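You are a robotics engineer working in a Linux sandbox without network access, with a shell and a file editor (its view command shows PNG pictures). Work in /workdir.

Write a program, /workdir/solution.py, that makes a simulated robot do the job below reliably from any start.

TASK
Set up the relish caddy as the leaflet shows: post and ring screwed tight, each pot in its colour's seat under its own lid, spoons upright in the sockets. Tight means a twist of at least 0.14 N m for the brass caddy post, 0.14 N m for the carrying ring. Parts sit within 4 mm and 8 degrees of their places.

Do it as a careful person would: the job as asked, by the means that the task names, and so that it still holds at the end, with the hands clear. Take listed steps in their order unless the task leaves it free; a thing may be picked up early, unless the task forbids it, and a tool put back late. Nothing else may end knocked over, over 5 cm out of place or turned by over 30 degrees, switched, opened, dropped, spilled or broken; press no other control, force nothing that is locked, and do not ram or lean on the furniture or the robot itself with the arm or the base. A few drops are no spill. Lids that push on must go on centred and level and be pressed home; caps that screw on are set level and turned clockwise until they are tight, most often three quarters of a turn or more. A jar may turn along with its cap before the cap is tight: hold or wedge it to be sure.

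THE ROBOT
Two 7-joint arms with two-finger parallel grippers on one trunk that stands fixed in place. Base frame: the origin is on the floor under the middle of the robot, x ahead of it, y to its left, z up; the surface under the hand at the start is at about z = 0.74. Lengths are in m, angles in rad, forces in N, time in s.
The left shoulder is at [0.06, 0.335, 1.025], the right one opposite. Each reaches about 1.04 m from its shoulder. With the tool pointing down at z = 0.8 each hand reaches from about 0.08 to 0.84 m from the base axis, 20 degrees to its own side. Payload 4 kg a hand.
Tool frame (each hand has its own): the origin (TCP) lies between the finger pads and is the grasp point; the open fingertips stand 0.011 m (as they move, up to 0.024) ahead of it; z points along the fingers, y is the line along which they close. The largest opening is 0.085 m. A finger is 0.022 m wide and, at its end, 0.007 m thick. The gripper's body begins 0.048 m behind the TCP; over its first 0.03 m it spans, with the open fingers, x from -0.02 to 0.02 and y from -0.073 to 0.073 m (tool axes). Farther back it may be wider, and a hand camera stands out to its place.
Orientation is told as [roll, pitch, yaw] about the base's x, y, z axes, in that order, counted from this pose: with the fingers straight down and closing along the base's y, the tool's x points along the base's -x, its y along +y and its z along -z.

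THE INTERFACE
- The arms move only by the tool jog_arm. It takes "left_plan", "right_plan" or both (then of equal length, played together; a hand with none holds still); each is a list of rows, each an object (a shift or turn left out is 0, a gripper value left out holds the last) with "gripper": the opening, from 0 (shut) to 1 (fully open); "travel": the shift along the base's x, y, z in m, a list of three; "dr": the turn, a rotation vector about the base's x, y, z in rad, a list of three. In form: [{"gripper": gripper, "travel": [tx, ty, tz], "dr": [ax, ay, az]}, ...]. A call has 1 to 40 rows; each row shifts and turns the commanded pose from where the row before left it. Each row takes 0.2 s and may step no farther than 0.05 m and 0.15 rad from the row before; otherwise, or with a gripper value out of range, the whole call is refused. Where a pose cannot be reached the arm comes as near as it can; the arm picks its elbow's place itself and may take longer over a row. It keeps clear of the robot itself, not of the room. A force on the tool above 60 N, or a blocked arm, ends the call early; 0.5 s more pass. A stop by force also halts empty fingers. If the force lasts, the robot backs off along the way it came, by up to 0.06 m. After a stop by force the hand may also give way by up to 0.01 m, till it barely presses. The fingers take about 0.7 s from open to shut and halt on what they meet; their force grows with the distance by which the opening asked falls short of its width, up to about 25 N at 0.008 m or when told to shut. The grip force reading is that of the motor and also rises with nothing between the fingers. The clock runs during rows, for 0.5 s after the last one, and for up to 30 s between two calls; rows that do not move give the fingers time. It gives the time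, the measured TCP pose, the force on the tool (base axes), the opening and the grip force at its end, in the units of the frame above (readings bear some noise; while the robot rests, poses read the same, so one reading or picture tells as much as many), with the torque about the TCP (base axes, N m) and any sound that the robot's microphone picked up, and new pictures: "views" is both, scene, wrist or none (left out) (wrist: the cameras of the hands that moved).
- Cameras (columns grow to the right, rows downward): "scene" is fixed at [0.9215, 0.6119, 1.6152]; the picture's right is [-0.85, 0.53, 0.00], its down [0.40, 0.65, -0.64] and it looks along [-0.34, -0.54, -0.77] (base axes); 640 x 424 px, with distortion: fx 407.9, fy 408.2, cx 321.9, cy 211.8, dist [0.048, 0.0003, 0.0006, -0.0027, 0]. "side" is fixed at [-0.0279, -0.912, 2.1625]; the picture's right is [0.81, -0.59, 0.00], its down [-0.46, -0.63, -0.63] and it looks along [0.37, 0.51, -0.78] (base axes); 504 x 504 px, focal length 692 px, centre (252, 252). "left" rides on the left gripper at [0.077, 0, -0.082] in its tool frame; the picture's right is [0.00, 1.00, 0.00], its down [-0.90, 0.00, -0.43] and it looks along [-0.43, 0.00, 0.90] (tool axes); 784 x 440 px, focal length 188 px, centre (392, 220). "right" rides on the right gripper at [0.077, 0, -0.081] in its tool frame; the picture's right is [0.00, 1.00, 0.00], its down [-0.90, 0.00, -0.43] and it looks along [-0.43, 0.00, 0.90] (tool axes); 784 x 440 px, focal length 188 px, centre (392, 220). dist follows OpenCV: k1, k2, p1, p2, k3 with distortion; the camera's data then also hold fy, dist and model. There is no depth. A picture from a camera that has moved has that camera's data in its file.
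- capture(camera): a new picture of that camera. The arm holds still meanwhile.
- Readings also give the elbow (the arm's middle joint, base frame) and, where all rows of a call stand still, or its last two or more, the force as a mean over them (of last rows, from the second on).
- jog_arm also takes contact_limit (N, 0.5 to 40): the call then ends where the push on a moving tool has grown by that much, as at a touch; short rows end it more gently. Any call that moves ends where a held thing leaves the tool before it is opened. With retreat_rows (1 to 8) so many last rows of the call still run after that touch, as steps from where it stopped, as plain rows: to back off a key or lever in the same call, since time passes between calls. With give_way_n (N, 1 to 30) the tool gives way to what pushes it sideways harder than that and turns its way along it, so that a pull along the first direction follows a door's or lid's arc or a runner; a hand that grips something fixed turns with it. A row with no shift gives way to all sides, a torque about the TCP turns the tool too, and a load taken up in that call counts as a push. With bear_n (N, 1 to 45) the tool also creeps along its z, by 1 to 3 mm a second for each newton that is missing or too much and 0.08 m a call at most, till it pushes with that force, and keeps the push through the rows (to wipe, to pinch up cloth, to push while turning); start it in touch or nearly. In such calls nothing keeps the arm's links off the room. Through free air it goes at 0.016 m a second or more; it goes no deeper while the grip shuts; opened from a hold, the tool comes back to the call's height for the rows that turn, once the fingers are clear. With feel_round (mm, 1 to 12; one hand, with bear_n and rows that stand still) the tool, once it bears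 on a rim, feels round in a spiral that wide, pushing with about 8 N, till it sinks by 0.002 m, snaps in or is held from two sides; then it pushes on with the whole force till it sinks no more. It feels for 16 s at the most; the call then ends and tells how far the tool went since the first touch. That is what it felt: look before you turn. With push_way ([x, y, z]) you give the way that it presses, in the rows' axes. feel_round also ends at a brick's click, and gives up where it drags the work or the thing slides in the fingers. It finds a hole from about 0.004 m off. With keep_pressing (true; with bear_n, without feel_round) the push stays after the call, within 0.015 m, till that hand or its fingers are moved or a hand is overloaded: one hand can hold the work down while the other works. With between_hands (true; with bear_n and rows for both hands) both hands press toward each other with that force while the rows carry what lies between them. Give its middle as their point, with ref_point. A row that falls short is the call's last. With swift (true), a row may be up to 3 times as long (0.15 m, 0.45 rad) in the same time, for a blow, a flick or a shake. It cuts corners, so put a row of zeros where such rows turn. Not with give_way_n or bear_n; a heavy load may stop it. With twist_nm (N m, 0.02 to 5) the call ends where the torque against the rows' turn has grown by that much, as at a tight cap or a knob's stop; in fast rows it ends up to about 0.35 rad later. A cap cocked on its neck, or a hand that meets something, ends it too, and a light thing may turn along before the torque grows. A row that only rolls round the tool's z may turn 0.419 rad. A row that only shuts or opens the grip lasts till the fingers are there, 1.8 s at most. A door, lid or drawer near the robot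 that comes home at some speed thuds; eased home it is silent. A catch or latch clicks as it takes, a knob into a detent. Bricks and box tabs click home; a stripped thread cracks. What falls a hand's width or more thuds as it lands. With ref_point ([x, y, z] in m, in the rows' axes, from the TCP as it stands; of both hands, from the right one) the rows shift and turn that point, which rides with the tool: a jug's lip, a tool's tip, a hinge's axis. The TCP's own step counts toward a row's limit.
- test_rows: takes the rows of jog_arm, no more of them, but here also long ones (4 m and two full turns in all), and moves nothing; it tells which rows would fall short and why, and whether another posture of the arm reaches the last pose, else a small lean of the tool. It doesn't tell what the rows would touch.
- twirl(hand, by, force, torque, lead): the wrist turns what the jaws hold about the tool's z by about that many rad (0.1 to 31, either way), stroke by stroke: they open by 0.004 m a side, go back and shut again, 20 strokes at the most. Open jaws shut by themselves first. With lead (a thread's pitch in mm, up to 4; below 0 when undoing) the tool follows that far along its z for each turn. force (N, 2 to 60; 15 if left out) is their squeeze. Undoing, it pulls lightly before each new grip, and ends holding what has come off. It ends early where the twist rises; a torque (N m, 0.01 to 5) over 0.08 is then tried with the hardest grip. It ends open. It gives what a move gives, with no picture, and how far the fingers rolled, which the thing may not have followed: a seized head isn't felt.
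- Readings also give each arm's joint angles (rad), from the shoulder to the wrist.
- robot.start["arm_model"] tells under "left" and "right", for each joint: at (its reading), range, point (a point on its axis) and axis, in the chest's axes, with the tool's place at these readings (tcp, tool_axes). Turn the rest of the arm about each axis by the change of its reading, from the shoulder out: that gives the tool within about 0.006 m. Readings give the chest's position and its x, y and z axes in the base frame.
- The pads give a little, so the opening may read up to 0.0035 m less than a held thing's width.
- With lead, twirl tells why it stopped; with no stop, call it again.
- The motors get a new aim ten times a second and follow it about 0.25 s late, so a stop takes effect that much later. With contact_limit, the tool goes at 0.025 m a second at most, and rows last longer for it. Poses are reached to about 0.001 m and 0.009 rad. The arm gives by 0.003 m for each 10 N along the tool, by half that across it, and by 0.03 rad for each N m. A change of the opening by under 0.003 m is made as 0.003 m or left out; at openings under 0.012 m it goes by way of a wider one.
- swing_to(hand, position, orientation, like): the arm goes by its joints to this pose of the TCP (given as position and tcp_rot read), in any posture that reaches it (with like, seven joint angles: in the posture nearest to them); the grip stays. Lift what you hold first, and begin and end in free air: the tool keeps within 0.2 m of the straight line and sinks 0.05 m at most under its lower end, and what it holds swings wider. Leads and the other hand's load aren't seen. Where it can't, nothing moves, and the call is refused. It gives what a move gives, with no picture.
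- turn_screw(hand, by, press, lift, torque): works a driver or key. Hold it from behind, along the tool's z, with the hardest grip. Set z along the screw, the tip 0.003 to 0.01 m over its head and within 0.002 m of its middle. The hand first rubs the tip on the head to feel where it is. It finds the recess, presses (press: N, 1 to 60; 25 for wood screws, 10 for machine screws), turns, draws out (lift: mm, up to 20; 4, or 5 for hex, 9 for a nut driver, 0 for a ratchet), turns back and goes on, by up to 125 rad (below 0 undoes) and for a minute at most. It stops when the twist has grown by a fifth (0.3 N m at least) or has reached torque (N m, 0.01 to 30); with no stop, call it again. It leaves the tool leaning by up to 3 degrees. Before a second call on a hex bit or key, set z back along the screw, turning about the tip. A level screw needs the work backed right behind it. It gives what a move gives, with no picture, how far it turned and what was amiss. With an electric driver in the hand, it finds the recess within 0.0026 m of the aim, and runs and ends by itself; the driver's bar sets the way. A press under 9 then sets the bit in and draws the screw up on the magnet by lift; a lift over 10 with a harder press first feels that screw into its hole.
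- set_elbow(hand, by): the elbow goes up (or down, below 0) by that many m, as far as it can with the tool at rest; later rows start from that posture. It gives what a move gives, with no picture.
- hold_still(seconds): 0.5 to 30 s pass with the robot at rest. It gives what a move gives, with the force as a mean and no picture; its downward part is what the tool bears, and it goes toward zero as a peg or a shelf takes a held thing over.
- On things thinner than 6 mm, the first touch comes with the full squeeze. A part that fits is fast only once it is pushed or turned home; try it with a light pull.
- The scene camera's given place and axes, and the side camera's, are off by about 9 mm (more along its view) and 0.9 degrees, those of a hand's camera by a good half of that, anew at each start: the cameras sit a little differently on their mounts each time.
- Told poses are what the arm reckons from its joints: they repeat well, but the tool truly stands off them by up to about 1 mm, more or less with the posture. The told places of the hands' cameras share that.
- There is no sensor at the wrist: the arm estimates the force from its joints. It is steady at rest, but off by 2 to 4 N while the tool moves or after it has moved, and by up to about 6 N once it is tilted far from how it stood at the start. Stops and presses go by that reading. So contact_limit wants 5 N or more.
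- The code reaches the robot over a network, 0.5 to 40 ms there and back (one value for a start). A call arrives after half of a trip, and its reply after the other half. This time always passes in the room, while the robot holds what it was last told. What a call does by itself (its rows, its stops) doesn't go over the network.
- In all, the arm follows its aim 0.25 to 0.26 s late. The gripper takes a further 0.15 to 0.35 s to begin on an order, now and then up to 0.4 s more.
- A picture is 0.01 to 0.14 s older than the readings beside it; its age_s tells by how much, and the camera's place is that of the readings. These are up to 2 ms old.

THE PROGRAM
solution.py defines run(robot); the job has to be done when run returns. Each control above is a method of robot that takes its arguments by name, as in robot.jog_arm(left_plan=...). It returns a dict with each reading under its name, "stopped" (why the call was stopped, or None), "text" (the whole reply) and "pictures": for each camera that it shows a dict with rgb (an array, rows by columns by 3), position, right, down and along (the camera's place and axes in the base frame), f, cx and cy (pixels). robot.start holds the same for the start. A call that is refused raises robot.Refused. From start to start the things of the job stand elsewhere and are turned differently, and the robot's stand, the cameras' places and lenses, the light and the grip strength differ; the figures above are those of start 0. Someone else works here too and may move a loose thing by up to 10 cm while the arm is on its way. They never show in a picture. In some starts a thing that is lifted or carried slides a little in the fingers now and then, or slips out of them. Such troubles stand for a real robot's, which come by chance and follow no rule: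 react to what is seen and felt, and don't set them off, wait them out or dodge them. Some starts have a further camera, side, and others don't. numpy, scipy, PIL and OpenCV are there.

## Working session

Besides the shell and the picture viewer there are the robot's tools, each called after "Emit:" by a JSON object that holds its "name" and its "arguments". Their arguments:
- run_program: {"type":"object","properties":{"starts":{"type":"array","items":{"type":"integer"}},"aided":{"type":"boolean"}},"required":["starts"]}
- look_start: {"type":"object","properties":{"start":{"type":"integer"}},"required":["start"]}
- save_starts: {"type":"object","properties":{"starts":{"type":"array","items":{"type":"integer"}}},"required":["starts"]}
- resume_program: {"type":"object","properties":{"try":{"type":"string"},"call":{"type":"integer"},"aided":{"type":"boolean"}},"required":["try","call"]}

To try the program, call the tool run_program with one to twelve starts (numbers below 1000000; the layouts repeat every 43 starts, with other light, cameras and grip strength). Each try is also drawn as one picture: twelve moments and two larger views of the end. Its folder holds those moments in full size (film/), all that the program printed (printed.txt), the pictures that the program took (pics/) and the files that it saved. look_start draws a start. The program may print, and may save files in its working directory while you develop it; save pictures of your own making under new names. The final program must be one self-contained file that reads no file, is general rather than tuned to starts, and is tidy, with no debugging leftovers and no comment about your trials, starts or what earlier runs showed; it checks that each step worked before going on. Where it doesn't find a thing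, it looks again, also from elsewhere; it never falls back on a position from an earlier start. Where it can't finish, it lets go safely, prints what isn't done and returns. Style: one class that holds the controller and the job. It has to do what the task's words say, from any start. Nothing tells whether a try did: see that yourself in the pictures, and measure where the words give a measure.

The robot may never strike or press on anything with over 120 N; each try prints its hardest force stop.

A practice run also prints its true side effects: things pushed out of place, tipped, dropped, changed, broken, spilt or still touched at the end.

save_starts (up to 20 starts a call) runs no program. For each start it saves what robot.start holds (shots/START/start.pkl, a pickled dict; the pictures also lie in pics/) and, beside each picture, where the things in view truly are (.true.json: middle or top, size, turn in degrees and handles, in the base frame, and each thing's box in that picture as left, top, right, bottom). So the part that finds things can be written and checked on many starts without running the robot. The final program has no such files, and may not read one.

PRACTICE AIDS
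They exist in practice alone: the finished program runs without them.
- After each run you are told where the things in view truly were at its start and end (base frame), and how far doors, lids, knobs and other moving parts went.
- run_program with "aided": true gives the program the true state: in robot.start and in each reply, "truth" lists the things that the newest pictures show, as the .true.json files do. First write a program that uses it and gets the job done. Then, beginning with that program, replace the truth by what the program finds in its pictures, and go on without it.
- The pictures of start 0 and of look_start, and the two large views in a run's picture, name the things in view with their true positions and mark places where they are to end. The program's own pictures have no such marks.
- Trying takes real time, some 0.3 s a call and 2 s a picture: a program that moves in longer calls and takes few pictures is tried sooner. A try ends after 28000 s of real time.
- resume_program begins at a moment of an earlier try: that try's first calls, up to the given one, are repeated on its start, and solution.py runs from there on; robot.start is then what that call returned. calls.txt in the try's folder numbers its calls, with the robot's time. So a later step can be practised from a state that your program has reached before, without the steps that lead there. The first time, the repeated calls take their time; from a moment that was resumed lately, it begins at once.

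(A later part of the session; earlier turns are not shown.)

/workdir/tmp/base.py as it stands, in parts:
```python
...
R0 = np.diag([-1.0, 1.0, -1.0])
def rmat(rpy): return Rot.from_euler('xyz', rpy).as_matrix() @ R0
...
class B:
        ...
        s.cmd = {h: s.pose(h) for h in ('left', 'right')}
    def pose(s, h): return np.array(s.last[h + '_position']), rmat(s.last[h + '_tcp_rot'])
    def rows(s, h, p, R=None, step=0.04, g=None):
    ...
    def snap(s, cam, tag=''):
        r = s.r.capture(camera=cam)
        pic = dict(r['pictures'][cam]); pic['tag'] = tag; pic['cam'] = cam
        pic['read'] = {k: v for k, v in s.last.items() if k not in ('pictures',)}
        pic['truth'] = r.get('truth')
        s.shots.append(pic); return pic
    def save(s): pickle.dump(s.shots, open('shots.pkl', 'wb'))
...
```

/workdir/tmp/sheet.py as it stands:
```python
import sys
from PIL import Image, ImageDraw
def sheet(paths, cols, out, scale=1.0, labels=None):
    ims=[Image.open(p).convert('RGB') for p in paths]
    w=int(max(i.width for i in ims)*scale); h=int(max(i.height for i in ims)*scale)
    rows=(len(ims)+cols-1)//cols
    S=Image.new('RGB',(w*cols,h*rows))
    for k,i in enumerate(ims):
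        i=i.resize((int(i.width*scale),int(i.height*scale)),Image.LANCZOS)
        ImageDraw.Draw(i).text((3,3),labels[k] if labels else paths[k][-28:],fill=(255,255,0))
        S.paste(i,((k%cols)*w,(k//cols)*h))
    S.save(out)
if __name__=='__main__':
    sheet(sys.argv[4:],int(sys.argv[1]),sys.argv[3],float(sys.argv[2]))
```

View /workdir/tmp/b.png

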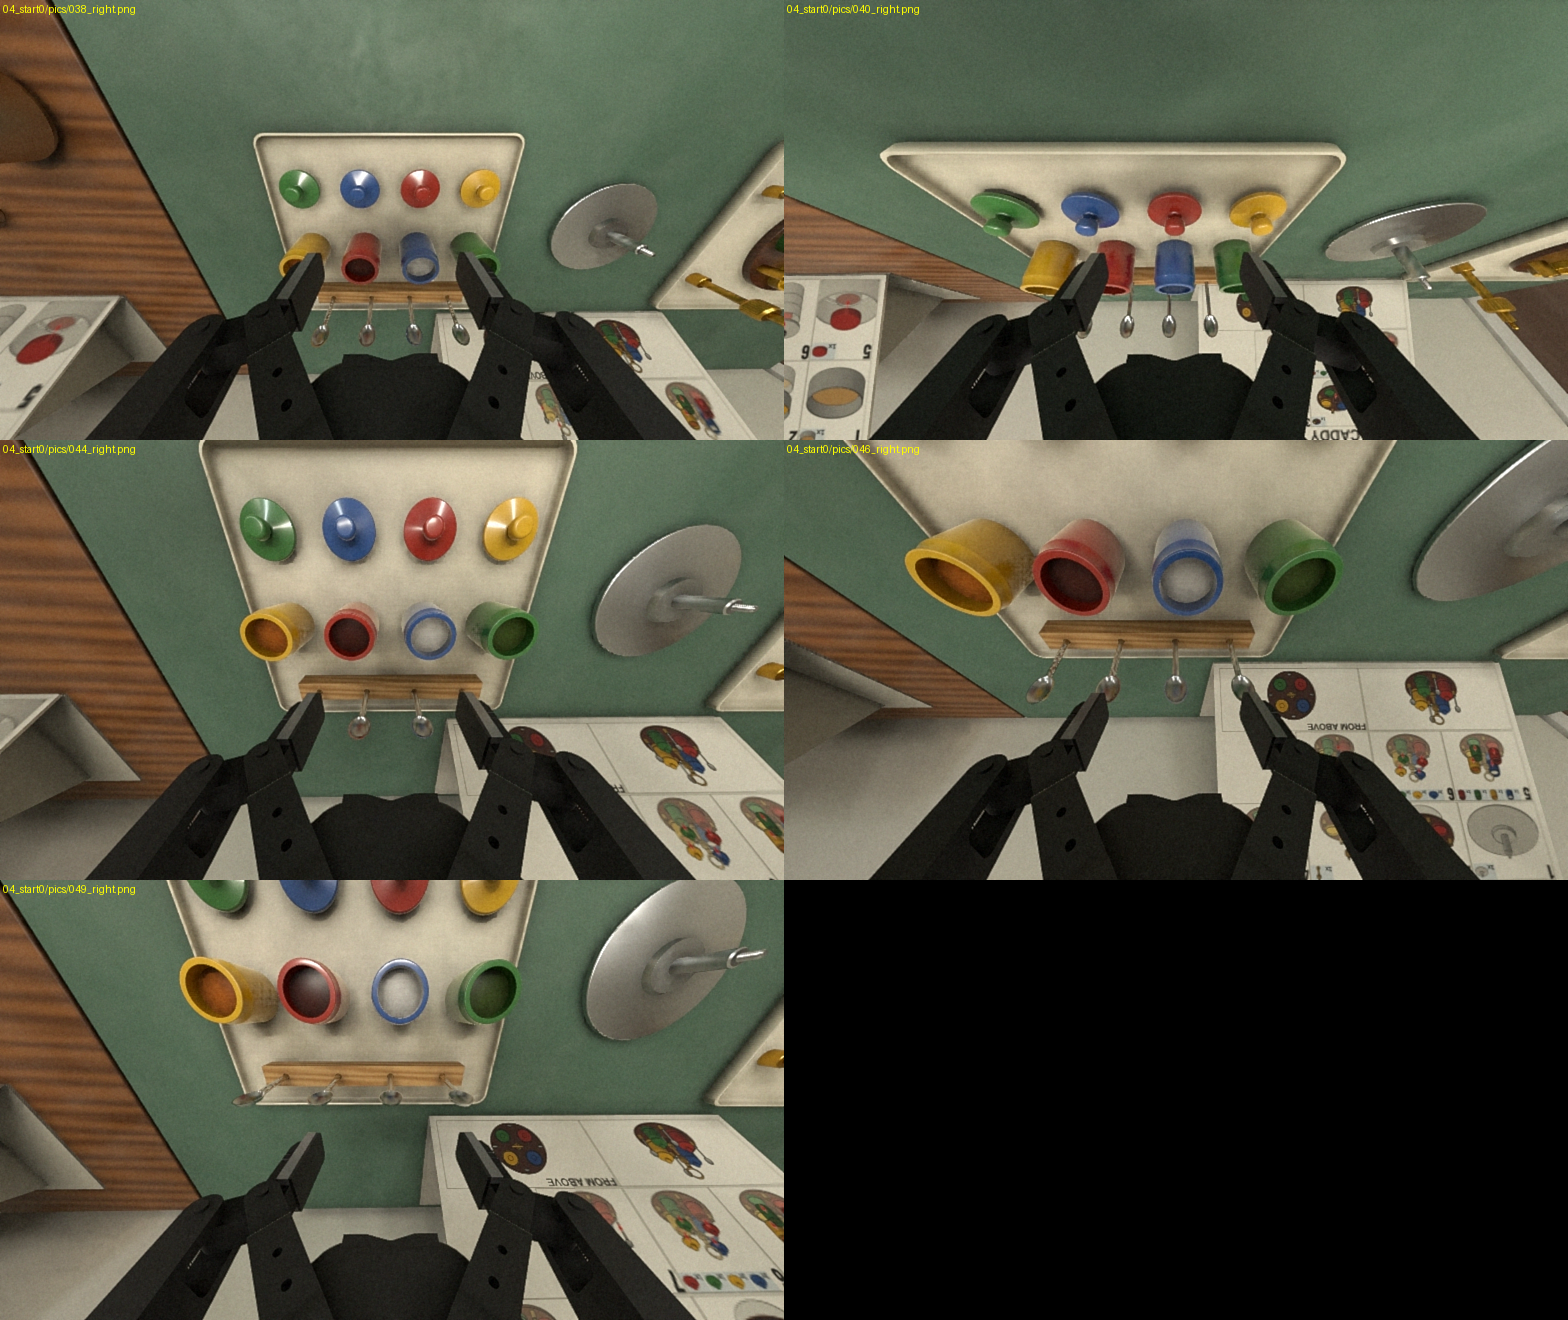

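View /workdir/tmp/a.png

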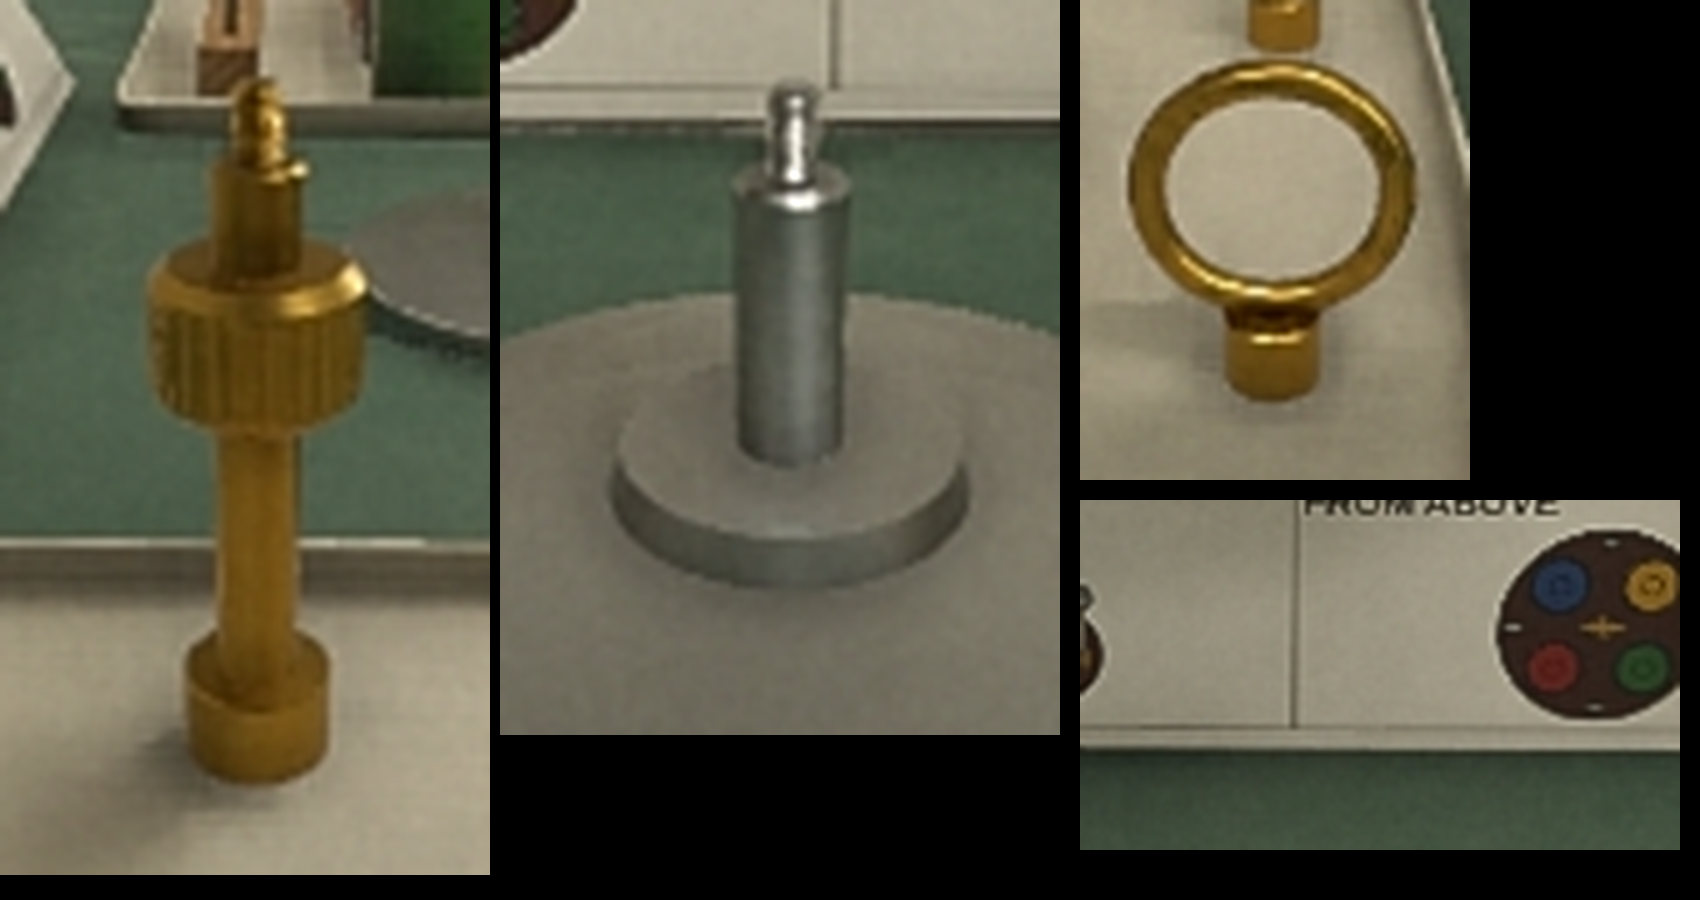

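```bash
cd /workdir; cat > tmp/truth.py <<'E'
import json,glob,pickle
import numpy as np
def truth(s):
    T={}
    for f in glob.glob(f'/workdir/shots/{s}/pics/*.true.json'):
        for t in json.load(open(f))['things']:
            T[(t['name'],tuple(t['centre']))]=t
    return list(T.values())
def start(s): return pickle.load(open(f'/workdir/shots/{s}/start.pkl','rb'))
E
python3 - <<'E'
import sys; sys.path.insert(0,'tmp')
from truth import *; from base import *
np.set_printoptions(precision=4,suppress=True,linewidth=200)
sizes=set()
for s in range(46):
    d=start(s); T=truth(s)
    for t in T: sizes.add((t['name'].replace('red ','').replace('green ','').replace('blue ','').replace('yellow ',''),tuple(t['size']),tuple(t['foot_top_z']),t['tilt']))
    o=[]
    for h in('left','right'):
        p=d['pictures'][h]; R=rmat(d[h+'_tcp_rot'])
        o.append(f"{R.T@(p['position']-np.array(d[h+'_position']))} f{p['f']} {p['rgb'].shape[:2]} {p.get('dist','')} P{np.round(d[h+'_position'],2)} q7 {d[h+'_joint angles'][6]:.1f}")
    f=[t for t in T if t['name']=='caddy foot'][0]['centre']
    if s<12 or s>42: print(s,*o)
    sp=[t['centre'] for t in T if t['name']=='relish spoon']
    if s<43: sizes.add(('reach',s,round(np.hypot(f[0]-.06,f[1]-.335),3),round(np.hypot(f[0]-.06,f[1]+.335),3),round(max(np.hypot(c[0]-.06,c[1]+.335) for c in sp),3)))
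for x in sorted(sizes,key=str):
    if x[0]!='reach': print(x)
print([x[1:] for x in sorted(x for x in sizes if x[0]=='reach')])
print({(h,start(s)['pictures'][h]['f'],'dist' in start(s)['pictures'][h]) for s in range(46) for h in('left','right')})
print({tuple(start(s)['chest position']) for s in range(46)}, {tuple(start(s)['left_tcp_rot']) for s in range(12)})
E
```

```text
0 [ 0.0779  0.0008 -0.0802] f188.4 (440, 784)  P[0.53 0.13 1.01] q7 2.5 [ 0.0765 -0.0005 -0.0809] f188.4 (440, 784)  P[ 0.47 -0.27  1.09] q7 2.4
1 [ 0.0774  0.0006 -0.0803] f188.4 (440, 784)  P[0.52 0.15 1.03] q7 2.5 [ 0.0767 -0.0005 -0.0813] f188.4 (440, 784)  P[ 0.49 -0.24  1.01] q7 2.5
2 [ 0.0764 -0.0012 -0.0802] f188.4 (440, 784)  P[0.51 0.18 1.  ] q7 2.4 [ 0.0769  0.0006 -0.0812] f188.4 (440, 784)  P[ 0.5  -0.21  1.05] q7 2.5
3 [ 0.0772  0.0008 -0.0805] f188.4 (440, 784)  P[0.51 0.2  0.99] q7 2.5 [ 0.0768 -0.0006 -0.0814] f188.4 (440, 784)  P[ 0.5  -0.22  1.04] q7 2.4
4 [ 0.0769 -0.0008 -0.0804] f188.4 (440, 784)  P[0.44 0.12 1.07] q7 2.4 [ 0.0766  0.0003 -0.0811] f188.4 (440, 784)  P[ 0.48 -0.26  1.08] q7 2.5
5 [ 0.0775  0.0005 -0.0805] f188.4 (440, 784)  P[0.49 0.23 1.01] q7 2.7 [ 0.0765 -0.0004 -0.0811] f188.4 (440, 784)  P[ 0.47 -0.28  1.07] q7 2.5
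6 [ 0.0762 -0.0008 -0.0806] f188.4 (440, 784)  P[0.52 0.15 1.03] q7 2.5 [ 0.0773  0.0007 -0.0813] f188.4 (440, 784)  P[ 0.56 -0.47  0.98] q7 -2.5
7 [ 0.0775 -0.0007 -0.0803] f188.4 (440, 784)  P[0.51 0.18 1.  ] q7 2.5 [ 0.0767  0.0004 -0.0815] f188.4 (440, 784)  P[ 0.48 -0.25  1.  ] q7 2.4
8 [ 0.0756  0.0003 -0.0799] f188.4 (440, 784)  P[0.42 0.18 1.09] q7 2.7 [ 0.0777 -0.0001 -0.0811] f188.4 (440, 784)  P[ 0.44 -0.13  1.07] q7 2.4
9 [ 0.0765 -0.001  -0.0797] f188.4 (440, 784)  P[0.53 0.13 0.98] q7 2.5 [ 0.0771  0.0007 -0.0811] f188.4 (440, 784)  P[ 0.47 -0.27  1.06] q7 2.4
10 [ 0.0778 -0.0001 -0.0801] f188.4 (440, 784)  P[0.5  0.2  1.05] q7 2.6 [ 0.0747 -0.0004 -0.078 ] f188.4 (440, 784)  P[ 0.41 -0.2   1.08] q7 2.4
11 [ 0.0779 -0.0006 -0.08  ] f188.4 (440, 784)  P[0.44 0.13 1.08] q7 2.5 [ 0.076   0.0007 -0.0811] f188.4 (440, 784)  P[ 0.5  -0.22  1.02] q7 2.4
43 [ 0.0777  0.0009 -0.0797] f188.4 (440, 784)  P[0.45 0.09 1.03] q7 2.4 [ 0.0767 -0.0007 -0.0812] f188.4 (440, 784)  P[ 0.5  -0.38  1.09] q7 -2.6
44 [ 0.0757  0.0002 -0.0802] f188.4 (440, 784)  P[0.42 0.18 1.08] q7 2.6 [ 0.0776  0.0002 -0.0811] f188.4 (440, 784)  P[ 0.51 -0.2   0.99] q7 2.5
45 [ 0.0765 -0.001  -0.0804] f188.4 (440, 784)  P[0.43 0.17 1.08] q7 2.6 [ 0.0769  0.0005 -0.0813] f188.4 (440, 784)  P[ 0.53 -0.33  1.  ] q7 2.6
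('brass caddy post', (0.026, 0.026, 0.094), (0.744, 0.838), 0)
('caddy foot', (0.14, 0.14, 0.067), (0.74, 0.807), 0)
('caddy turntable', (0.196, 0.196, 0.035), (0.744, 0.779), 0)
('carrying ring', (0.044, 0.016, 0.055), (0.744, 0.799), 0)
('pot lid', (0.05, 0.05, 0.03), (0.744, 0.774), 0)
('relish pot', (0.05, 0.05, 0.055), (0.744, 0.799), 0)
('relish spoon', (0.021, 0.007, 0.098), (0.744, 0.842), 0)
[(0, np.float64(0.66), np.float64(0.706), np.float64(0.721)), (1, np.float64(0.602), np.float64(0.718), np.float64(0.706)), (2, np.float64(0.674), np.float64(0.788), np.float64(0.737)), (3, np.float64(0.653), np.float64(0.775), np.float64(0.708)), (4, np.float64(0.562), np.float64(0.712), np.float64(0.698)), (5, np.float64(0.573), np.float64(0.714), np.float64(0.757)), (6, np.float64(0.647), np.float64(0.698), np.float64(0.714)), (7, np.float64(0.603), np.float64(0.766), np.float64(0.726)), (8, np.float64(0.54), np.float64(0.742), np.float64(0.744)), (9, np.float64(0.514), np.float64(0.674), np.float64(0.696)), (10, np.float64(0.656), np.float64(0.746), np.float64(0.739)), (11, np.float64(0.601), np.float64(0.706), np.float64(0.744)), (12, np.float64(0.648), np.float64(0.708), np.float64(0.726)), (13, np.float64(0.6), np.float64(0.786), np.float64(0.765)), (14, np.float64(0.489), np.float64(0.736), np.float64(0.747)), (15, np.float64(0.667), np.float64(0.704), np.float64(0.673)), (16, np.float64(0.548), np.float64(0.735), np.float64(0.726)), (17, np.float64(0.715), np.float64(0.776), np.float64(0.728)), (18, np.float64(0.552), np.float64(0.663), np.float64(0.695)), (19, np.float64(0.57), np.float64(0.711), np.float64(0.704)), (20, np.float64(0.642), np.float64(0.773), np.float64(0.704)), (21, np.float64(0.654), np.float64(0.781), np.float64(0.748)), (22, np.float64(0.593), np.float64(0.759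), np.float64(0.724)), (23, np.float64(0.655), np.float64(0.788), np.float64(0.745)), (24, np.float64(0.547), np.float64(0.781), np.float64(0.747)), (25, np.float64(0.612), np.float64(0.748), np.float64(0.706)), (26, np.float64(0.574), np.float64(0.693), np.float64(0.704)), (27, np.float64(0.629), np.float64(0.718), np.float64(0.734)), (28, np.float64(0.63), np.float64(0.661), np.float64(0.721)), (29, np.float64(0.63), np.float64(0.702), np.float64(0.687)), (30, np.float64(0.609), np.float64(0.74), np.float64(0.75)), (31, np.float64(0.656), np.float64(0.75), np.float64(0.744)), (32, np.float64(0.597), np.float64(0.821), np.float64(0.749)), (33, np.float64(0.564), np.float64(0.698), np.float64(0.704)), (34, np.float64(0.6), np.float64(0.73), np.float64(0.75)), (35, np.float64(0.637), np.float64(0.784), np.float64(0.704)), (36, np.float64(0.592), np.float64(0.73), np.float64(0.704)), (37, np.float64(0.579), np.float64(0.688), np.float64(0.735)), (38, np.float64(0.58), np.float64(0.659), np.float64(0.684)), (39, np.float64(0.578), np.float64(0.722), np.float64(0.704)), (40, np.float64(0.534), np.float64(0.678), np.float64(0.704)), (41, np.float64(0.535), np.float64(0.688), np.float64(0.696)), (42, np.float64(0.622), np.float64(0.779), np.float64(0.75))]
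{('left', 188.4, False), ('right', 188.4, False)}
{(-0.0, 0.0, 1.0247), (0.0002, -0.0, 1.0248), (-0.0001, -0.0, 1.0246), (0.0, 0.0001, 1.0249), (0.0, -0.0002, 1.0249), (0.0001, 0.0, 1.0248), (0.0002, 0.0, 1.0247), (-0.0001, -0.0002, 1.0248), (-0.0002, 0.0001, 1.0248), (-0.0, 0.0003, 1.0247), (0.0, 0.0001, 1.0248), (-0.0, -0.0001, 1.0246), (-0.0, -0.0002, 1.0248), (0.0001, -0.0001, 1.0248), (-0.0001, 0.0001, 1.0248), (0.0002, -0.0, 1.025), (-0.0, -0.0, 1.0249), (-0.0002, 0.0, 1.0248), (0.0001, -0.0002, 1.0249), (0.0001, 0.0002, 1.0248), (0.0001, 0.0, 1.0246), (-0.0001, 0.0, 1.0248), (0.0, -0.0001, 1.0249), (0.0001, -0.0001, 1.0247), (-0.0002, -0.0001, 1.0248), (0.0, -0.0001, 1.0248), (-0.0001, -0.0001, 1.0248), (0.0001, 0.0, 1.0249)} {(-0.002, 0.0, 0.002), (0.0, 0.0, 0.0), (0.0, -0.002, 0.002), (0.0, 0.0, 0.001), (0.0, 0.0, 0.002), (0.0, 0.0, -0.002), (-0.002, 0.002, 0.001)}
```

```bash
cd /workdir; python3 tmp/sheet.py 3 0.7 tmp/a.png $(for i in 1 2 6 8 9 11 13 17 21 24 30 35; do echo shots/$i/pics/000_left.png; done)
```

```text
(no output)
```

View /workdir/tmp/a.png

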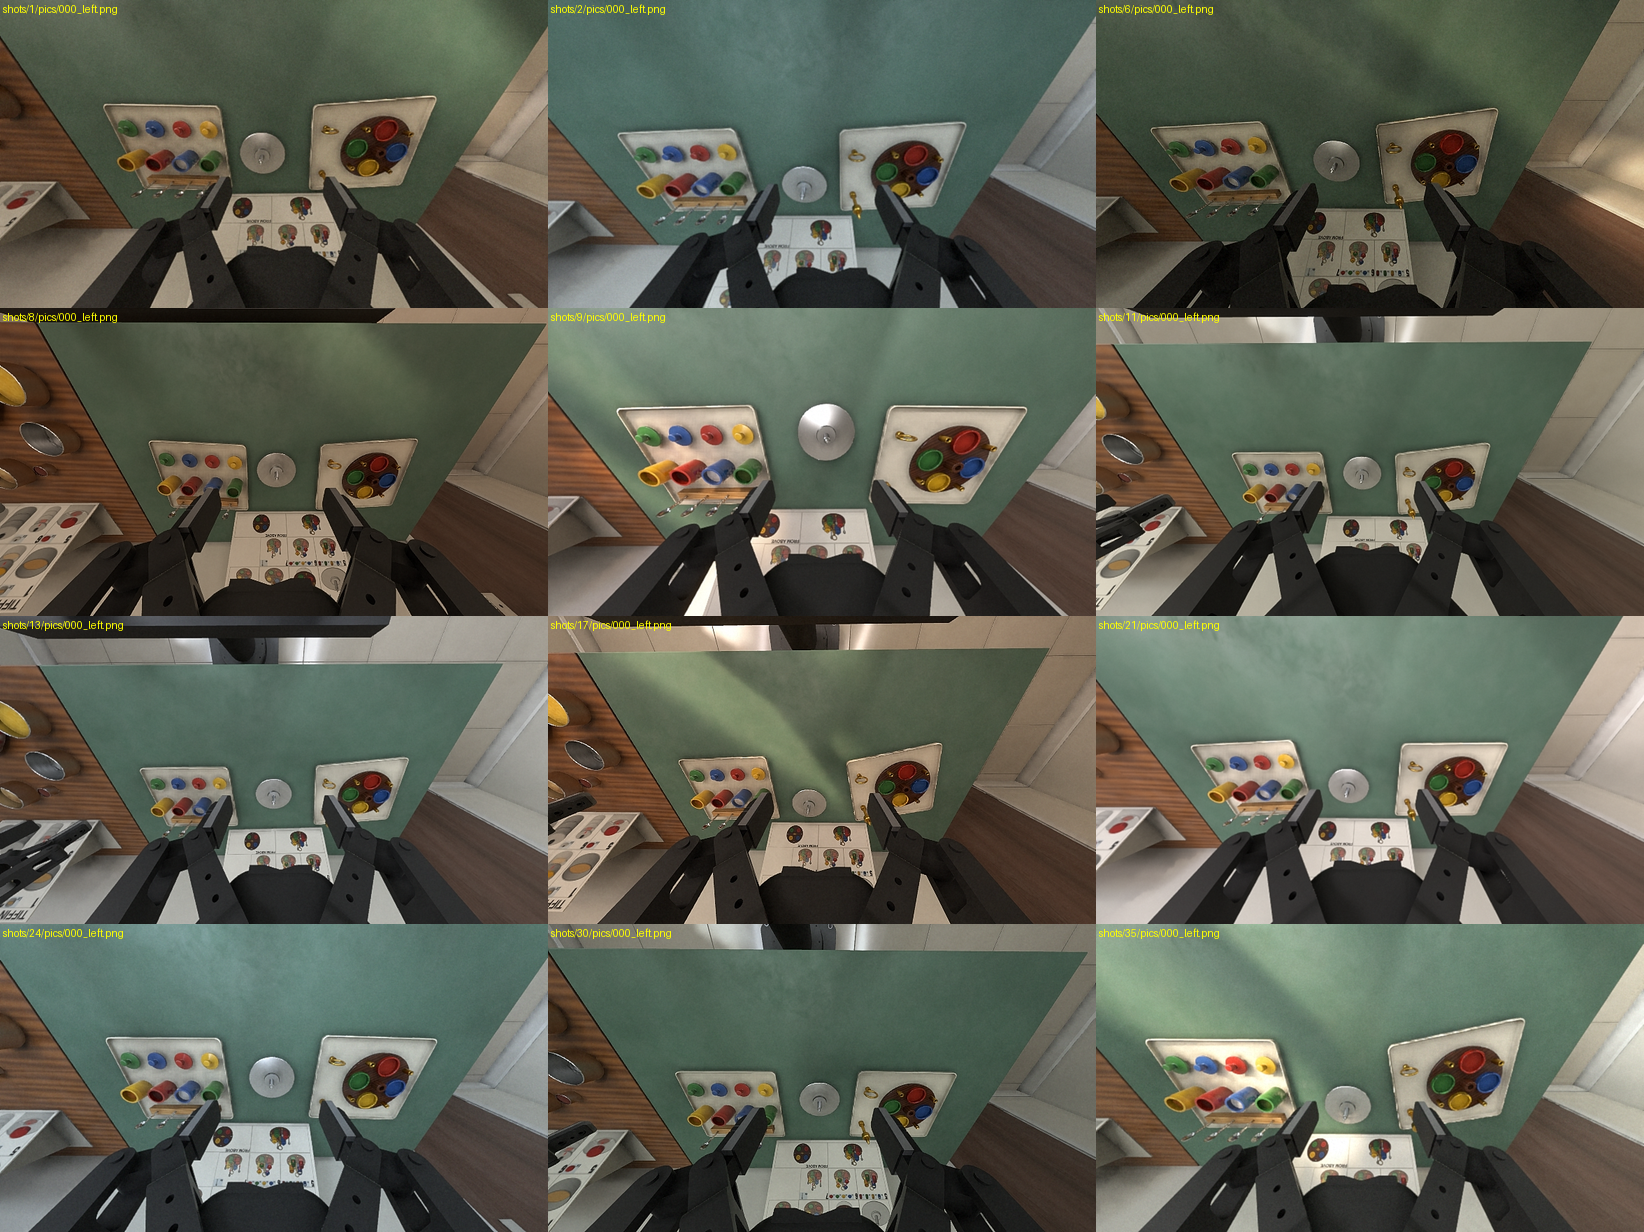

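```bash
cd /workdir; python3 - <<'E'
import sys; sys.path.insert(0,'tmp')
from truth import *; from base import *
np.set_printoptions(precision=4,suppress=True,linewidth=200)
S=pickle.load(open('runs/004_start0/shots.pkl','rb'))
for p in S[:-1]:
    h=p['cam']; d=p['read']; R=rmat(d[h+'_tcp_rot'])
    C=np.array([p['right'],p['down'],p['along']]).T
    print(h,p['tag'],R.T@(p['position']-np.array(d[h+'_position'])),np.degrees(Rot.from_matrix(R.T@C).as_euler('zyx')),d[h+'_joint angles'])
print(S[3]['truth'][:1])
print([(s,start(s)['right_joint angles'][6]) for s in range(46) if start(s)['right_joint angles'][6]<0],[(s,start(s)['left_joint angles']) for s in range(46) if start(s)['left_joint angles'][6]<0])
print(start(6)['right_joint angles'],start(43)['right_joint angles'])
print({tuple(np.round(start(s)[h+'_tcp_rot'],1)) for s in range(46) for h in ('left','right')})
P=np.array([start(s)['left_position']+start(s)['right_position'] for s in range(46)]); print(P.min(0),P.max(0))
E
```

```text
left foot [ 0.078   0.0006 -0.0799] [ 90.0463 -25.3532   0.0929] [0.3, 1.107, -0.525, 0.56, 0.464, 1.543, 2.569]
left foot [ 0.0778  0.0009 -0.0802] [ 90.0308 -25.363    0.0272] [0.264, 1.086, -0.522, 0.82, 0.473, 1.323, 2.491]
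left foot side [ 0.0786  0.0002 -0.0804] [ 89.9399 -25.4118  -0.0341] [0.73, 0.745, 0.154, 1.751, 1.042, 0.293, 1.534]
left leaf [ 0.0786  0.0011 -0.0805] [ 90.0291 -25.4152   0.1211] [0.094, 0.895, -0.445, 0.728, 0.475, 1.248, 2.737]
left leaf [ 0.0782  0.0008 -0.0806] [ 90.0587 -25.3431   0.0363] [0.377, 1.079, -0.382, 0.311, 0.513, 1.466, 2.656]
left ring side [ 0.0784  0.0009 -0.0806] [ 90.0334 -25.3928   0.0781] [0.738, 0.616, 0.677, 2.239, 0.791, -0.302, 2.033]
left ring [ 0.078   0.0007 -0.08  ] [ 89.981  -25.3658  -0.0435] [-0.208, 0.791, -0.688, 1.335, 0.506, 1.194, 2.623]
left post [ 0.0777  0.0005 -0.0801] [ 89.9951 -25.3204  -0.0279] [-0.009, 1.162, -0.611, 0.522, 0.559, 1.541, 2.861]
left tt [ 0.0777  0.0005 -0.08  ] [ 90.0234 -25.364    0.1076] [-0.332, 1.019, -0.639, 0.88, 0.539, 1.374, 2.988]
left tt [ 0.0778  0.0005 -0.0801] [ 89.9879 -25.3217  -0.031 ] [-0.38, 1.018, -0.62, 1.119, 0.569, 1.166, 2.916]
left tt side [ 0.0788  0.0006 -0.0809] [ 90.0387 -25.3509   0.0561] [-0.127, 0.604, 0.068, 2.037, 0.956, -0.168, 2.325]
left post side [ 0.0783 -0.0011 -0.0808] [ 89.9269 -25.4192   0.0111] [-0.058, 1.223, 0.534, 0.613, 2.063, -1.618, 1.972]
right lids [ 0.0762 -0.001  -0.0812] [ 90.0044 -25.4163   0.0195] [-0.394, 0.97, -1.143, 1.339, 0.873, 1.368, 2.407]
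right lids side [ 0.0765 -0.0001 -0.0811] [ 90.0625 -25.3812   0.1182] [-0.284, 0.785, -0.853, 2.112, 1.798, 0.693, 1.262]
right pots [ 0.0763 -0.0009 -0.0813] [ 89.9276 -25.3173  -0.0164] [-0.211, 1.141, -1.063, 0.866, 0.923, 1.506, 2.62]
right spoons [ 0.0766 -0.0011 -0.0808] [ 89.9721 -25.3337  -0.0898] [-0.309, 0.979, -0.993, 1.433, 1.241, 0.915, 2.145]
right spoons [ 0.0762 -0.0007 -0.0814] [ 90.0464 -25.3333  -0.0208] [0.131, 1.328, -0.515, 0.028, 0.508, 1.782, 2.998]
right spoons [ 0.0768 -0.001  -0.0808] [ 90.0313 -25.4226  -0.0676] [-0.368, 1.412, -2.039, 0.85, 1.684, 1.888, 3.056]
[{'name': 'caddy foot', 'centre': [0.654, 0.047, 0.773], 'size': [0.14, 0.14, 0.067], 'yaw': -12.0, 'tilt': 0, 'foot_top_z': [0.74, 0.807]}]
[(6, -2.478), (15, -2.712), (43, -2.608)] []
[0.22, 0.649, 0.892, 1.342, -0.499, 1.379, -2.478] [0.607, 0.452, 1.178, 1.391, -0.417, 1.567, -2.608]
{(np.float64(0.0), np.float64(0.0), np.float64(0.0))}
[ 0.4154  0.0709  0.985   0.4015 -0.4658  0.9848] [ 0.5285  0.2835  1.0899  0.5607 -0.1279  1.0935]
```

```bash
cd /workdir; python3 - <<'E'
from PIL import Image
d='runs/004_start0/pics/'
def c(n,box,k=3,rot=True):
    im=Image.open(d+n+'.png').crop(box)
    if rot: im=im.rotate(180)
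    return im.resize((int(im.width*k),int(im.height*k)),Image.NEAREST)
S=Image.new('RGB',(1750,900))
S.paste(c('026_left',(275,95,515,315),4),(0,0))
S.paste(c('046_right',(240,70,430,280),4),(980,0))
S.save('tmp/a.png')
E
```

```text
(no output)
```

View /workdir/tmp/a.png

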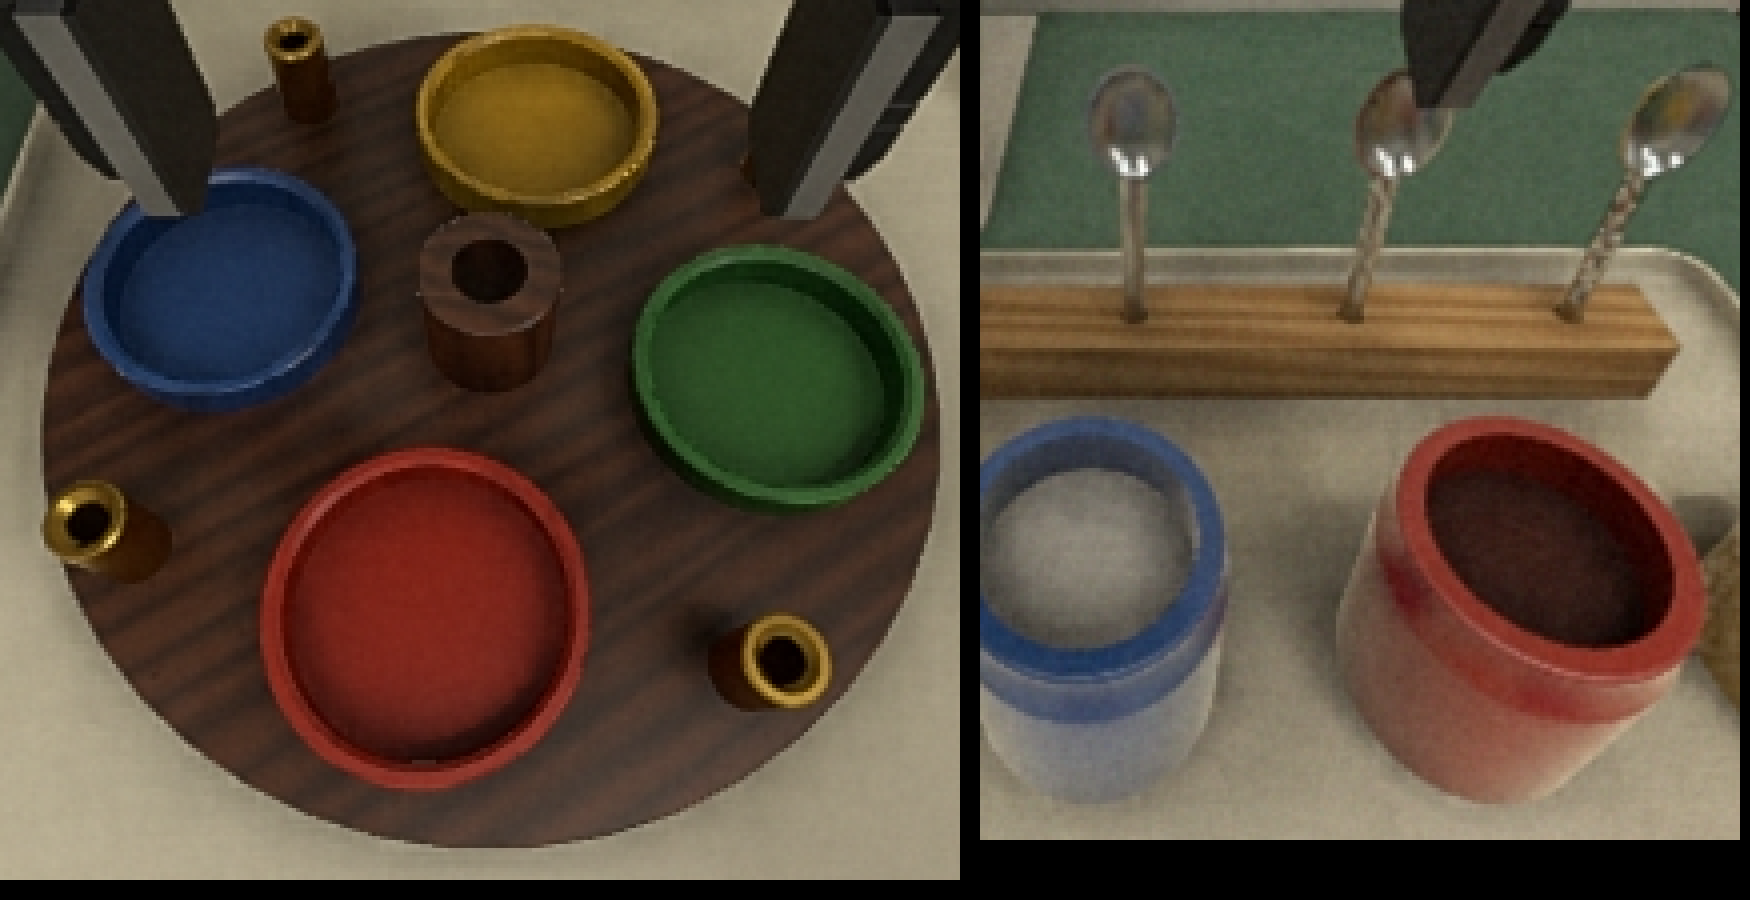

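```bash
cd /workdir; cat > tmp/geo.py <<'E'
# development fitter with free shape dimensions
import numpy as np, cv2, pickle
from scipy.spatial.transform import Rotation as Rot
from scipy.optimize import least_squares
from base import rmat, R0
MOUNT_P=np.array([0.077,0,-0.0807]); 
MOUNT_R=Rot.from_euler('zyx',[90,-25.36,0],degrees=True).as_matrix()
class V:
    def __init__(s,p,mode='tcp'):
        s.h=p['cam']; s.rgb=p['rgb']; s.img=cv2.GaussianBlur(p['rgb'].astype(np.float32),(0,0),0.6)
        C=np.array([p['right'],p['down'],p['along']]).T
        s.R=Rot.from_matrix(C).as_matrix()@MOUNT_R.T
        s.p=np.array(p['read'][s.h+'_position'])
        if mode=='cam': s.p=np.array(p['position'])-s.R@MOUNT_P
        s.f=p['f']; s.c=np.array([p['cx'],p['cy']]); s.tag=p['tag']; s.open=p['read'][s.h+'_opening']
    def cam(s,m):
        return s.p+s.R@(MOUNT_P+np.array(m[:3])*1e-3), s.R@MOUNT_R@Rot.from_rotvec(np.radians(m[3:6])).as_matrix()
    def proj(s,P,m):
        o,C=s.cam(m); q=(P-o)@C
        return q[...,:2]/np.maximum(q[...,2:],1e-3)*s.f+s.c
    def ray(s,u,m):
        o,C=s.cam(m); return o,C@np.array([(u[0]-s.c[0])/s.f,(u[1]-s.c[1])/s.f,1])
    def onz(s,u,z,m):
        o,d=s.ray(u,m); return o+d*(z-o[2])/d[2]
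def hidden(P,eye,pieces):
    d=eye-P; d/=np.linalg.norm(d,axis=1,keepdims=True)
    Q=P[:,None]+d[:,None]*np.arange(0.001,0.12,0.0007)[None,:,None]
    hid=np.zeros(len(P),bool)
    for o,prof,_ in pieces:
        G=np.zeros((600,600),np.uint8)
        pr=np.array([(0,prof[0][1])]+list(prof)+[(0,prof[-1][1])],float)
        cv2.fillPoly(G,[np.round((pr*4+[0,20])*16).astype(np.int32)],1,shift=4)
        G=cv2.erode(G,np.ones((5,5),np.uint8))
        r=np.clip(np.round(np.hypot(Q[...,0]-o[0],Q[...,1]-o[1])*4000),0,599).astype(int); z=np.clip(np.round((Q[...,2]-o[2])*4000+20),0,599).astype(int)
        hid|=G[z,r].any(1)
    return hid
def contour(pieces,eye,n=40):
    Ps=[];Ts=[]
    for o,prof,use in pieces:
        o=np.array(o); pr=np.array(prof,float)*1e-3
        for i in use:
            if isinstance(i,tuple):
                (r0,z0),(r1,z1)=pr[i[0]],pr[i[1]]
                e=eye-o; k=(r1-r0)/(z1-z0); c=(r0+k*(e[2]-z0))/np.hypot(e[0],e[1])
                for sg in(-1,1):
                    a=np.arctan2(e[1],e[0])+sg*np.arccos(np.clip(c,-1,1)); u=np.array([np.cos(a),np.sin(a),0])
                    A=o+u*r0+[0,0,z0];Bq=o+u*r1+[0,0,z1]; t=np.linspace(.15,.85,8)[:,None]
                    Ps.append(A+(Bq-A)*t); Ts.append(np.tile(Bq-A,(8,1))*(abs(c)<1))
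            else:
                r,z=pr[i]; a=np.arange(n)*2*np.pi/n
                Ps.append(o+np.c_[r*np.cos(a),r*np.sin(a),z+0*a]); Ts.append(np.c_[-np.sin(a),np.cos(a),0*a])
    return np.vstack(Ps),np.vstack(Ts)
def sample(img,U): return cv2.remap(img,U[...,0].astype(np.float32),U[...,1].astype(np.float32),cv2.INTER_CUBIC,borderMode=cv2.BORDER_REPLICATE)
def edges(v,u,nrm,w):
    s=np.arange(-w-1,w+1.01,0.25)
    tg=np.c_[-nrm[:,1],nrm[:,0]]
    pr=sum(sample(v.img,u[:,None]+nrm[:,None]*s[None,:,None]+tg[:,None]*k) for k in(-.7,0,.7))/3
    g=np.linalg.norm(pr[:,4:]-pr[:,:-4],axis=2); s=s[2:-2]
    pk=(g[:,1:-1]>=g[:,2:])&(g[:,1:-1]>g[:,:-2])
    sc=np.where(pk,np.sqrt(g[:,1:-1])*np.exp(-.5*(s[1:-1]/(.7*w))**2),0); j=sc.argmax(1)+1; i=np.arange(len(u))
    a,b,c=g[i,j-1],g[i,j],g[i,j+1]
    off=s[j]+0.25*0.5*(a-c)/np.minimum(a-2*b+c,-1e-6)
    ok=(sc.max(1)>0)&(b>4)
    return off,ok,b
def gripmask(v):
    if not hasattr(v,'gm'):
        m=(cv2.GaussianBlur(v.rgb,(0,0),1).max(2)<45).astype(np.uint8); m=cv2.morphologyEx(m,cv2.MORPH_OPEN,np.ones((5,5),np.uint8))
        n,l=cv2.connectedComponents(m); k=np.isin(l,[x for x in np.unique(l[-3:]) if x]).astype(np.uint8); k[:245]=0
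        v.gm=cv2.dilate(cv2.morphologyEx(k,cv2.MORPH_CLOSE,np.ones((15,15),np.uint8)),np.ones((7,7),np.uint8))
    return v.gm
def fit(model,par,free,views,ws=(6,4,3,2,1.5,1.5),verbose=True,prior={}):
    par=dict(par); mo=lambda q,v:[q.get(v.h[0]+k,0) for k in('mx','my','mz','ra','rb','rc')]
    for w in ws:
        obs=[]
        for v in views:
            m=mo(par,v); eye=v.cam(m)[0]; pcs=model(par); P,T=contour(pcs,eye)
            u=v.proj(P,m); t=v.proj(P+T*1e-4,m)-u; L=np.linalg.norm(t,axis=1); t/=np.maximum(L,1e-9)[:,None]; nrm=np.c_[t[:,1],-t[:,0]]
            ok=(L>1e-7)&~hidden(P,eye,pcs)&(u[:,0]>5)&(u[:,0]<778)&(u[:,1]>5)&(u[:,1]<434)
            ui=np.clip(u.astype(int),0,[783,439]); ok&=gripmask(v)[ui[:,1],ui[:,0]]==0
            off,k,b=edges(v,np.clip(u,-10,900),nrm,w); v.draw=(u[ok],(u+nrm*off[:,None])[ok&k]); ok&=k
            obs.append((v,ok,(u+nrm*off[:,None])[ok],nrm[ok],np.minimum(b[ok]/15,1)))
        def res(x,split=False):
            q=dict(par); q.update(zip(free,x)); pcs=model(q); o=[]
            for v,ok,ut,nrm,wt in obs:
                m=mo(q,v); P,_=contour(pcs,v.cam(m)[0]); o.append(((v.proj(P[ok],m)-ut)*nrm).sum(1)*wt)
            if split: return o
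            return np.concatenate(o+[[(q[k]-a)/s for k,(a,s) in prior.items()]])
        r=least_squares(res,[par.get(k,0.) for k in free],loss='cauchy',f_scale=max(.25,w/8),x_scale=1.0,diff_step=None,max_nfev=12)
        par.update(zip(free,r.x))
    if verbose:
        sd=np.sqrt(np.diag(np.linalg.pinv(r.jac.T@r.jac)))*.3
        print(' '.join(f'{k}={par[k]:.2f}({s:.2f})' for k,s in zip(free,sd))); print('med',[round(float(np.median(np.abs(o))),2) if len(o) else None for o in res(r.x,True)])
    return par
def overlay(views,out,k=4,cols=3,size=560):
    tiles=[]
    for v in views:
        u,e=v.draw
        if not len(u): continue
        c=(u.min(0)+u.max(0))/2; h=(u.max(0)-u.min(0)).max()/2+6; kk=size/(2*h)
        M=np.array([[-kk,0,size/2+kk*c[0]],[0,-kk,size/2+kk*c[1]]]); im=cv2.warpAffine(v.rgb,M,(size,size),flags=cv2.INTER_CUBIC)
        im=(255*(im/255.)**.7).astype(np.uint8)
        for p in u: cv2.circle(im,tuple(np.round((M@[*p,1])*16).astype(int)),18,(255,0,255),-1,cv2.LINE_AA,4)
        tiles.append(im)
    while len(tiles)%cols: tiles.append(np.zeros_like(tiles[0]))
    cv2.imwrite(out,np.vstack([np.hstack(tiles[i:i+cols]) for i in range(0,len(tiles),cols)])[...,::-1])
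def load(run,mode='tcp'): return [V(p,mode) for p in pickle.load(open(f'/workdir/runs/{run}/shots.pkl','rb')) if p['cam'] in('left','right')]
E
cat > tmp/f1.py <<'E'
from geo import *
np.set_printoptions(precision=4,suppress=True,linewidth=200)
W=load('004_start0')
v=W[9]; 
# crude: read off the 4x crop
def px(x,y): return np.array([515-x/4-.5,315-y/4-.5])
m=[0]*6
for n,(x,y,z) in dict(red=(425,612,.762),green=(778,372,.762),blue=(220,280,.762),yel=(538,115,.762),hub=(490,272,.779),s1=(785,660,.775),s2=(87,520,.775),s3=(294,38,.775)).items(): print(n,v.onz(px(x,y),z,m))
E
cd tmp; python3 f1.py
```

```text
red [0.6129 0.4101 0.762 ]
green [0.66   0.3405 0.762 ]
blue [0.6817 0.4569 0.762 ]
yel [0.729  0.3873 0.762 ]
hub [0.6726 0.3988 0.779 ]
s1 [0.604  0.3529 0.775 ]
s2 [0.6258 0.4663 0.775 ]
s3 [0.7398 0.4446 0.775 ]
```

```bash
cd /workdir/tmp; cat > models.py <<'E'
import numpy as np
def tt(q):
    o=np.array([q['tx'],q['ty'],q.get('tz',744)])*1e-3; a=np.radians(q['tyaw']); H=q['dh']
    P=[(o,[(q['dr'],0),(q['dr'],H)],[0,1]),(o,[(q['hr'],H),(q['hr'],q['hh']),(q['hi'],q['hh']),(q['hi'],H)],[1,2,(0,1)])]
    for k in range(4):
        b=a+np.pi/4+k*np.pi/2; P.append((o+q['sd']*1e-3*np.array([np.cos(b),np.sin(b),0]),[(q['sr'],H),(q['sr'],q['sh']),(q['si'],q['sh']),(q['si'],q['sf'])],[0,1,2,3]))
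        b=a+k*np.pi/2; P.append((o+q['kd']*1e-3*np.array([np.cos(b),np.sin(b),0]),[(q['kr'],H),(q['kr'],q['kh']),(q['kc'],q['kh']),(q['ki'],q['kh2']),(q['ki'],H)],[1,3,(0,1)]))
    return P
TT=dict(tx=671,ty=398,tyaw=-55,dr=98,dh=10,hr=13,hh=35,hi=7,sd=59,sr=29,si=26,sh=18,sf=11,kd=82,kr=6.5,kh=30,kc=5,ki=3.5,kh2=28.5)
E
cat > f2.py <<'E'
from geo import *; from models import *
for mode in('tcp','cam'):
    W=load('004_start0',mode)
    vs=[W[i] for i in(6,7,8,9,10,11)]
    M=['lmx','lmy','lmz','lra','lrb','lrc']
    p=fit(tt,TT,['tx','ty','tyaw']+M,vs,ws=(8,6,4,3),prior={k:(0,5 if k[1]=='m' else 1) for k in M})
    p=fit(tt,p,[k for k in TT if k not in('kc','dr')]+M,vs,ws=(3,3,2,2,1.5,1.5))
overlay(vs,'a.png')
E
time python3 f2.py
```

```text
tx=670.36(0.04) ty=397.43(0.03) tyaw=-55.19(0.02) lmx=1.50(0.05) lmy=-3.96(0.05) lmz=0.74(0.03) lra=0.10(0.01) lrb=0.95(0.01) lrc=-0.29(0.01)
med [0.61, 0.95, 0.52, 0.48, 0.49, 0.82]
tx=671.63(0.05) ty=399.70(0.05) tyaw=-55.39(0.01) dh=8.85(0.10) hr=13.99(0.04) hh=35.67(0.08) hi=7.23(0.03) sd=60.09(0.02) sr=29.47(0.02) si=25.93(0.02) sh=17.77(0.07) sf=8.95(0.08) kd=84.07(0.03) kr=6.91(0.02) kh=30.02(0.07) ki=3.46(0.02) kh2=28.99(0.07) lmx=2.36(0.06) lmy=-0.41(0.08) lmz=-2.12(0.08) lra=-0.06(0.01) lrb=0.46(0.01) lrc=-0.28(0.01)
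med [0.24, 0.25, 0.26, 0.24, 0.28, 0.5]
tx=670.72(0.04) ty=398.01(0.04) tyaw=-55.35(0.02) lmx=-0.31(0.05) lmy=-3.81(0.06) lmz=-0.16(0.04) lra=0.31(0.02) lrb=0.93(0.01) lrc=-0.13(0.01)
med [0.59, 0.95, 0.53, 0.46, 0.78, 1.14]
tx=670.51(0.05) ty=399.49(0.05) tyaw=-55.42(0.01) dh=6.61(0.10) hr=13.99(0.04) hh=33.50(0.08) hi=7.22(0.03) sd=60.08(0.02) sr=29.42(0.02) si=25.92(0.02) sh=15.55(0.07) sf=6.77(0.08) kd=84.02(0.03) kr=6.93(0.02) kh=27.87(0.07) ki=3.44(0.02) kh2=26.87(0.07) lmx=2.56(0.06) lmy=-1.03(0.07) lmz=-0.64(0.08) lra=-0.04(0.01) lrb=0.44(0.01) lrc=-0.26(0.01)
med [0.22, 0.25, 0.27, 0.23, 0.26, 0.52]
real	0m30.729s
user	0m48.838s
sys	0m0.351s
```

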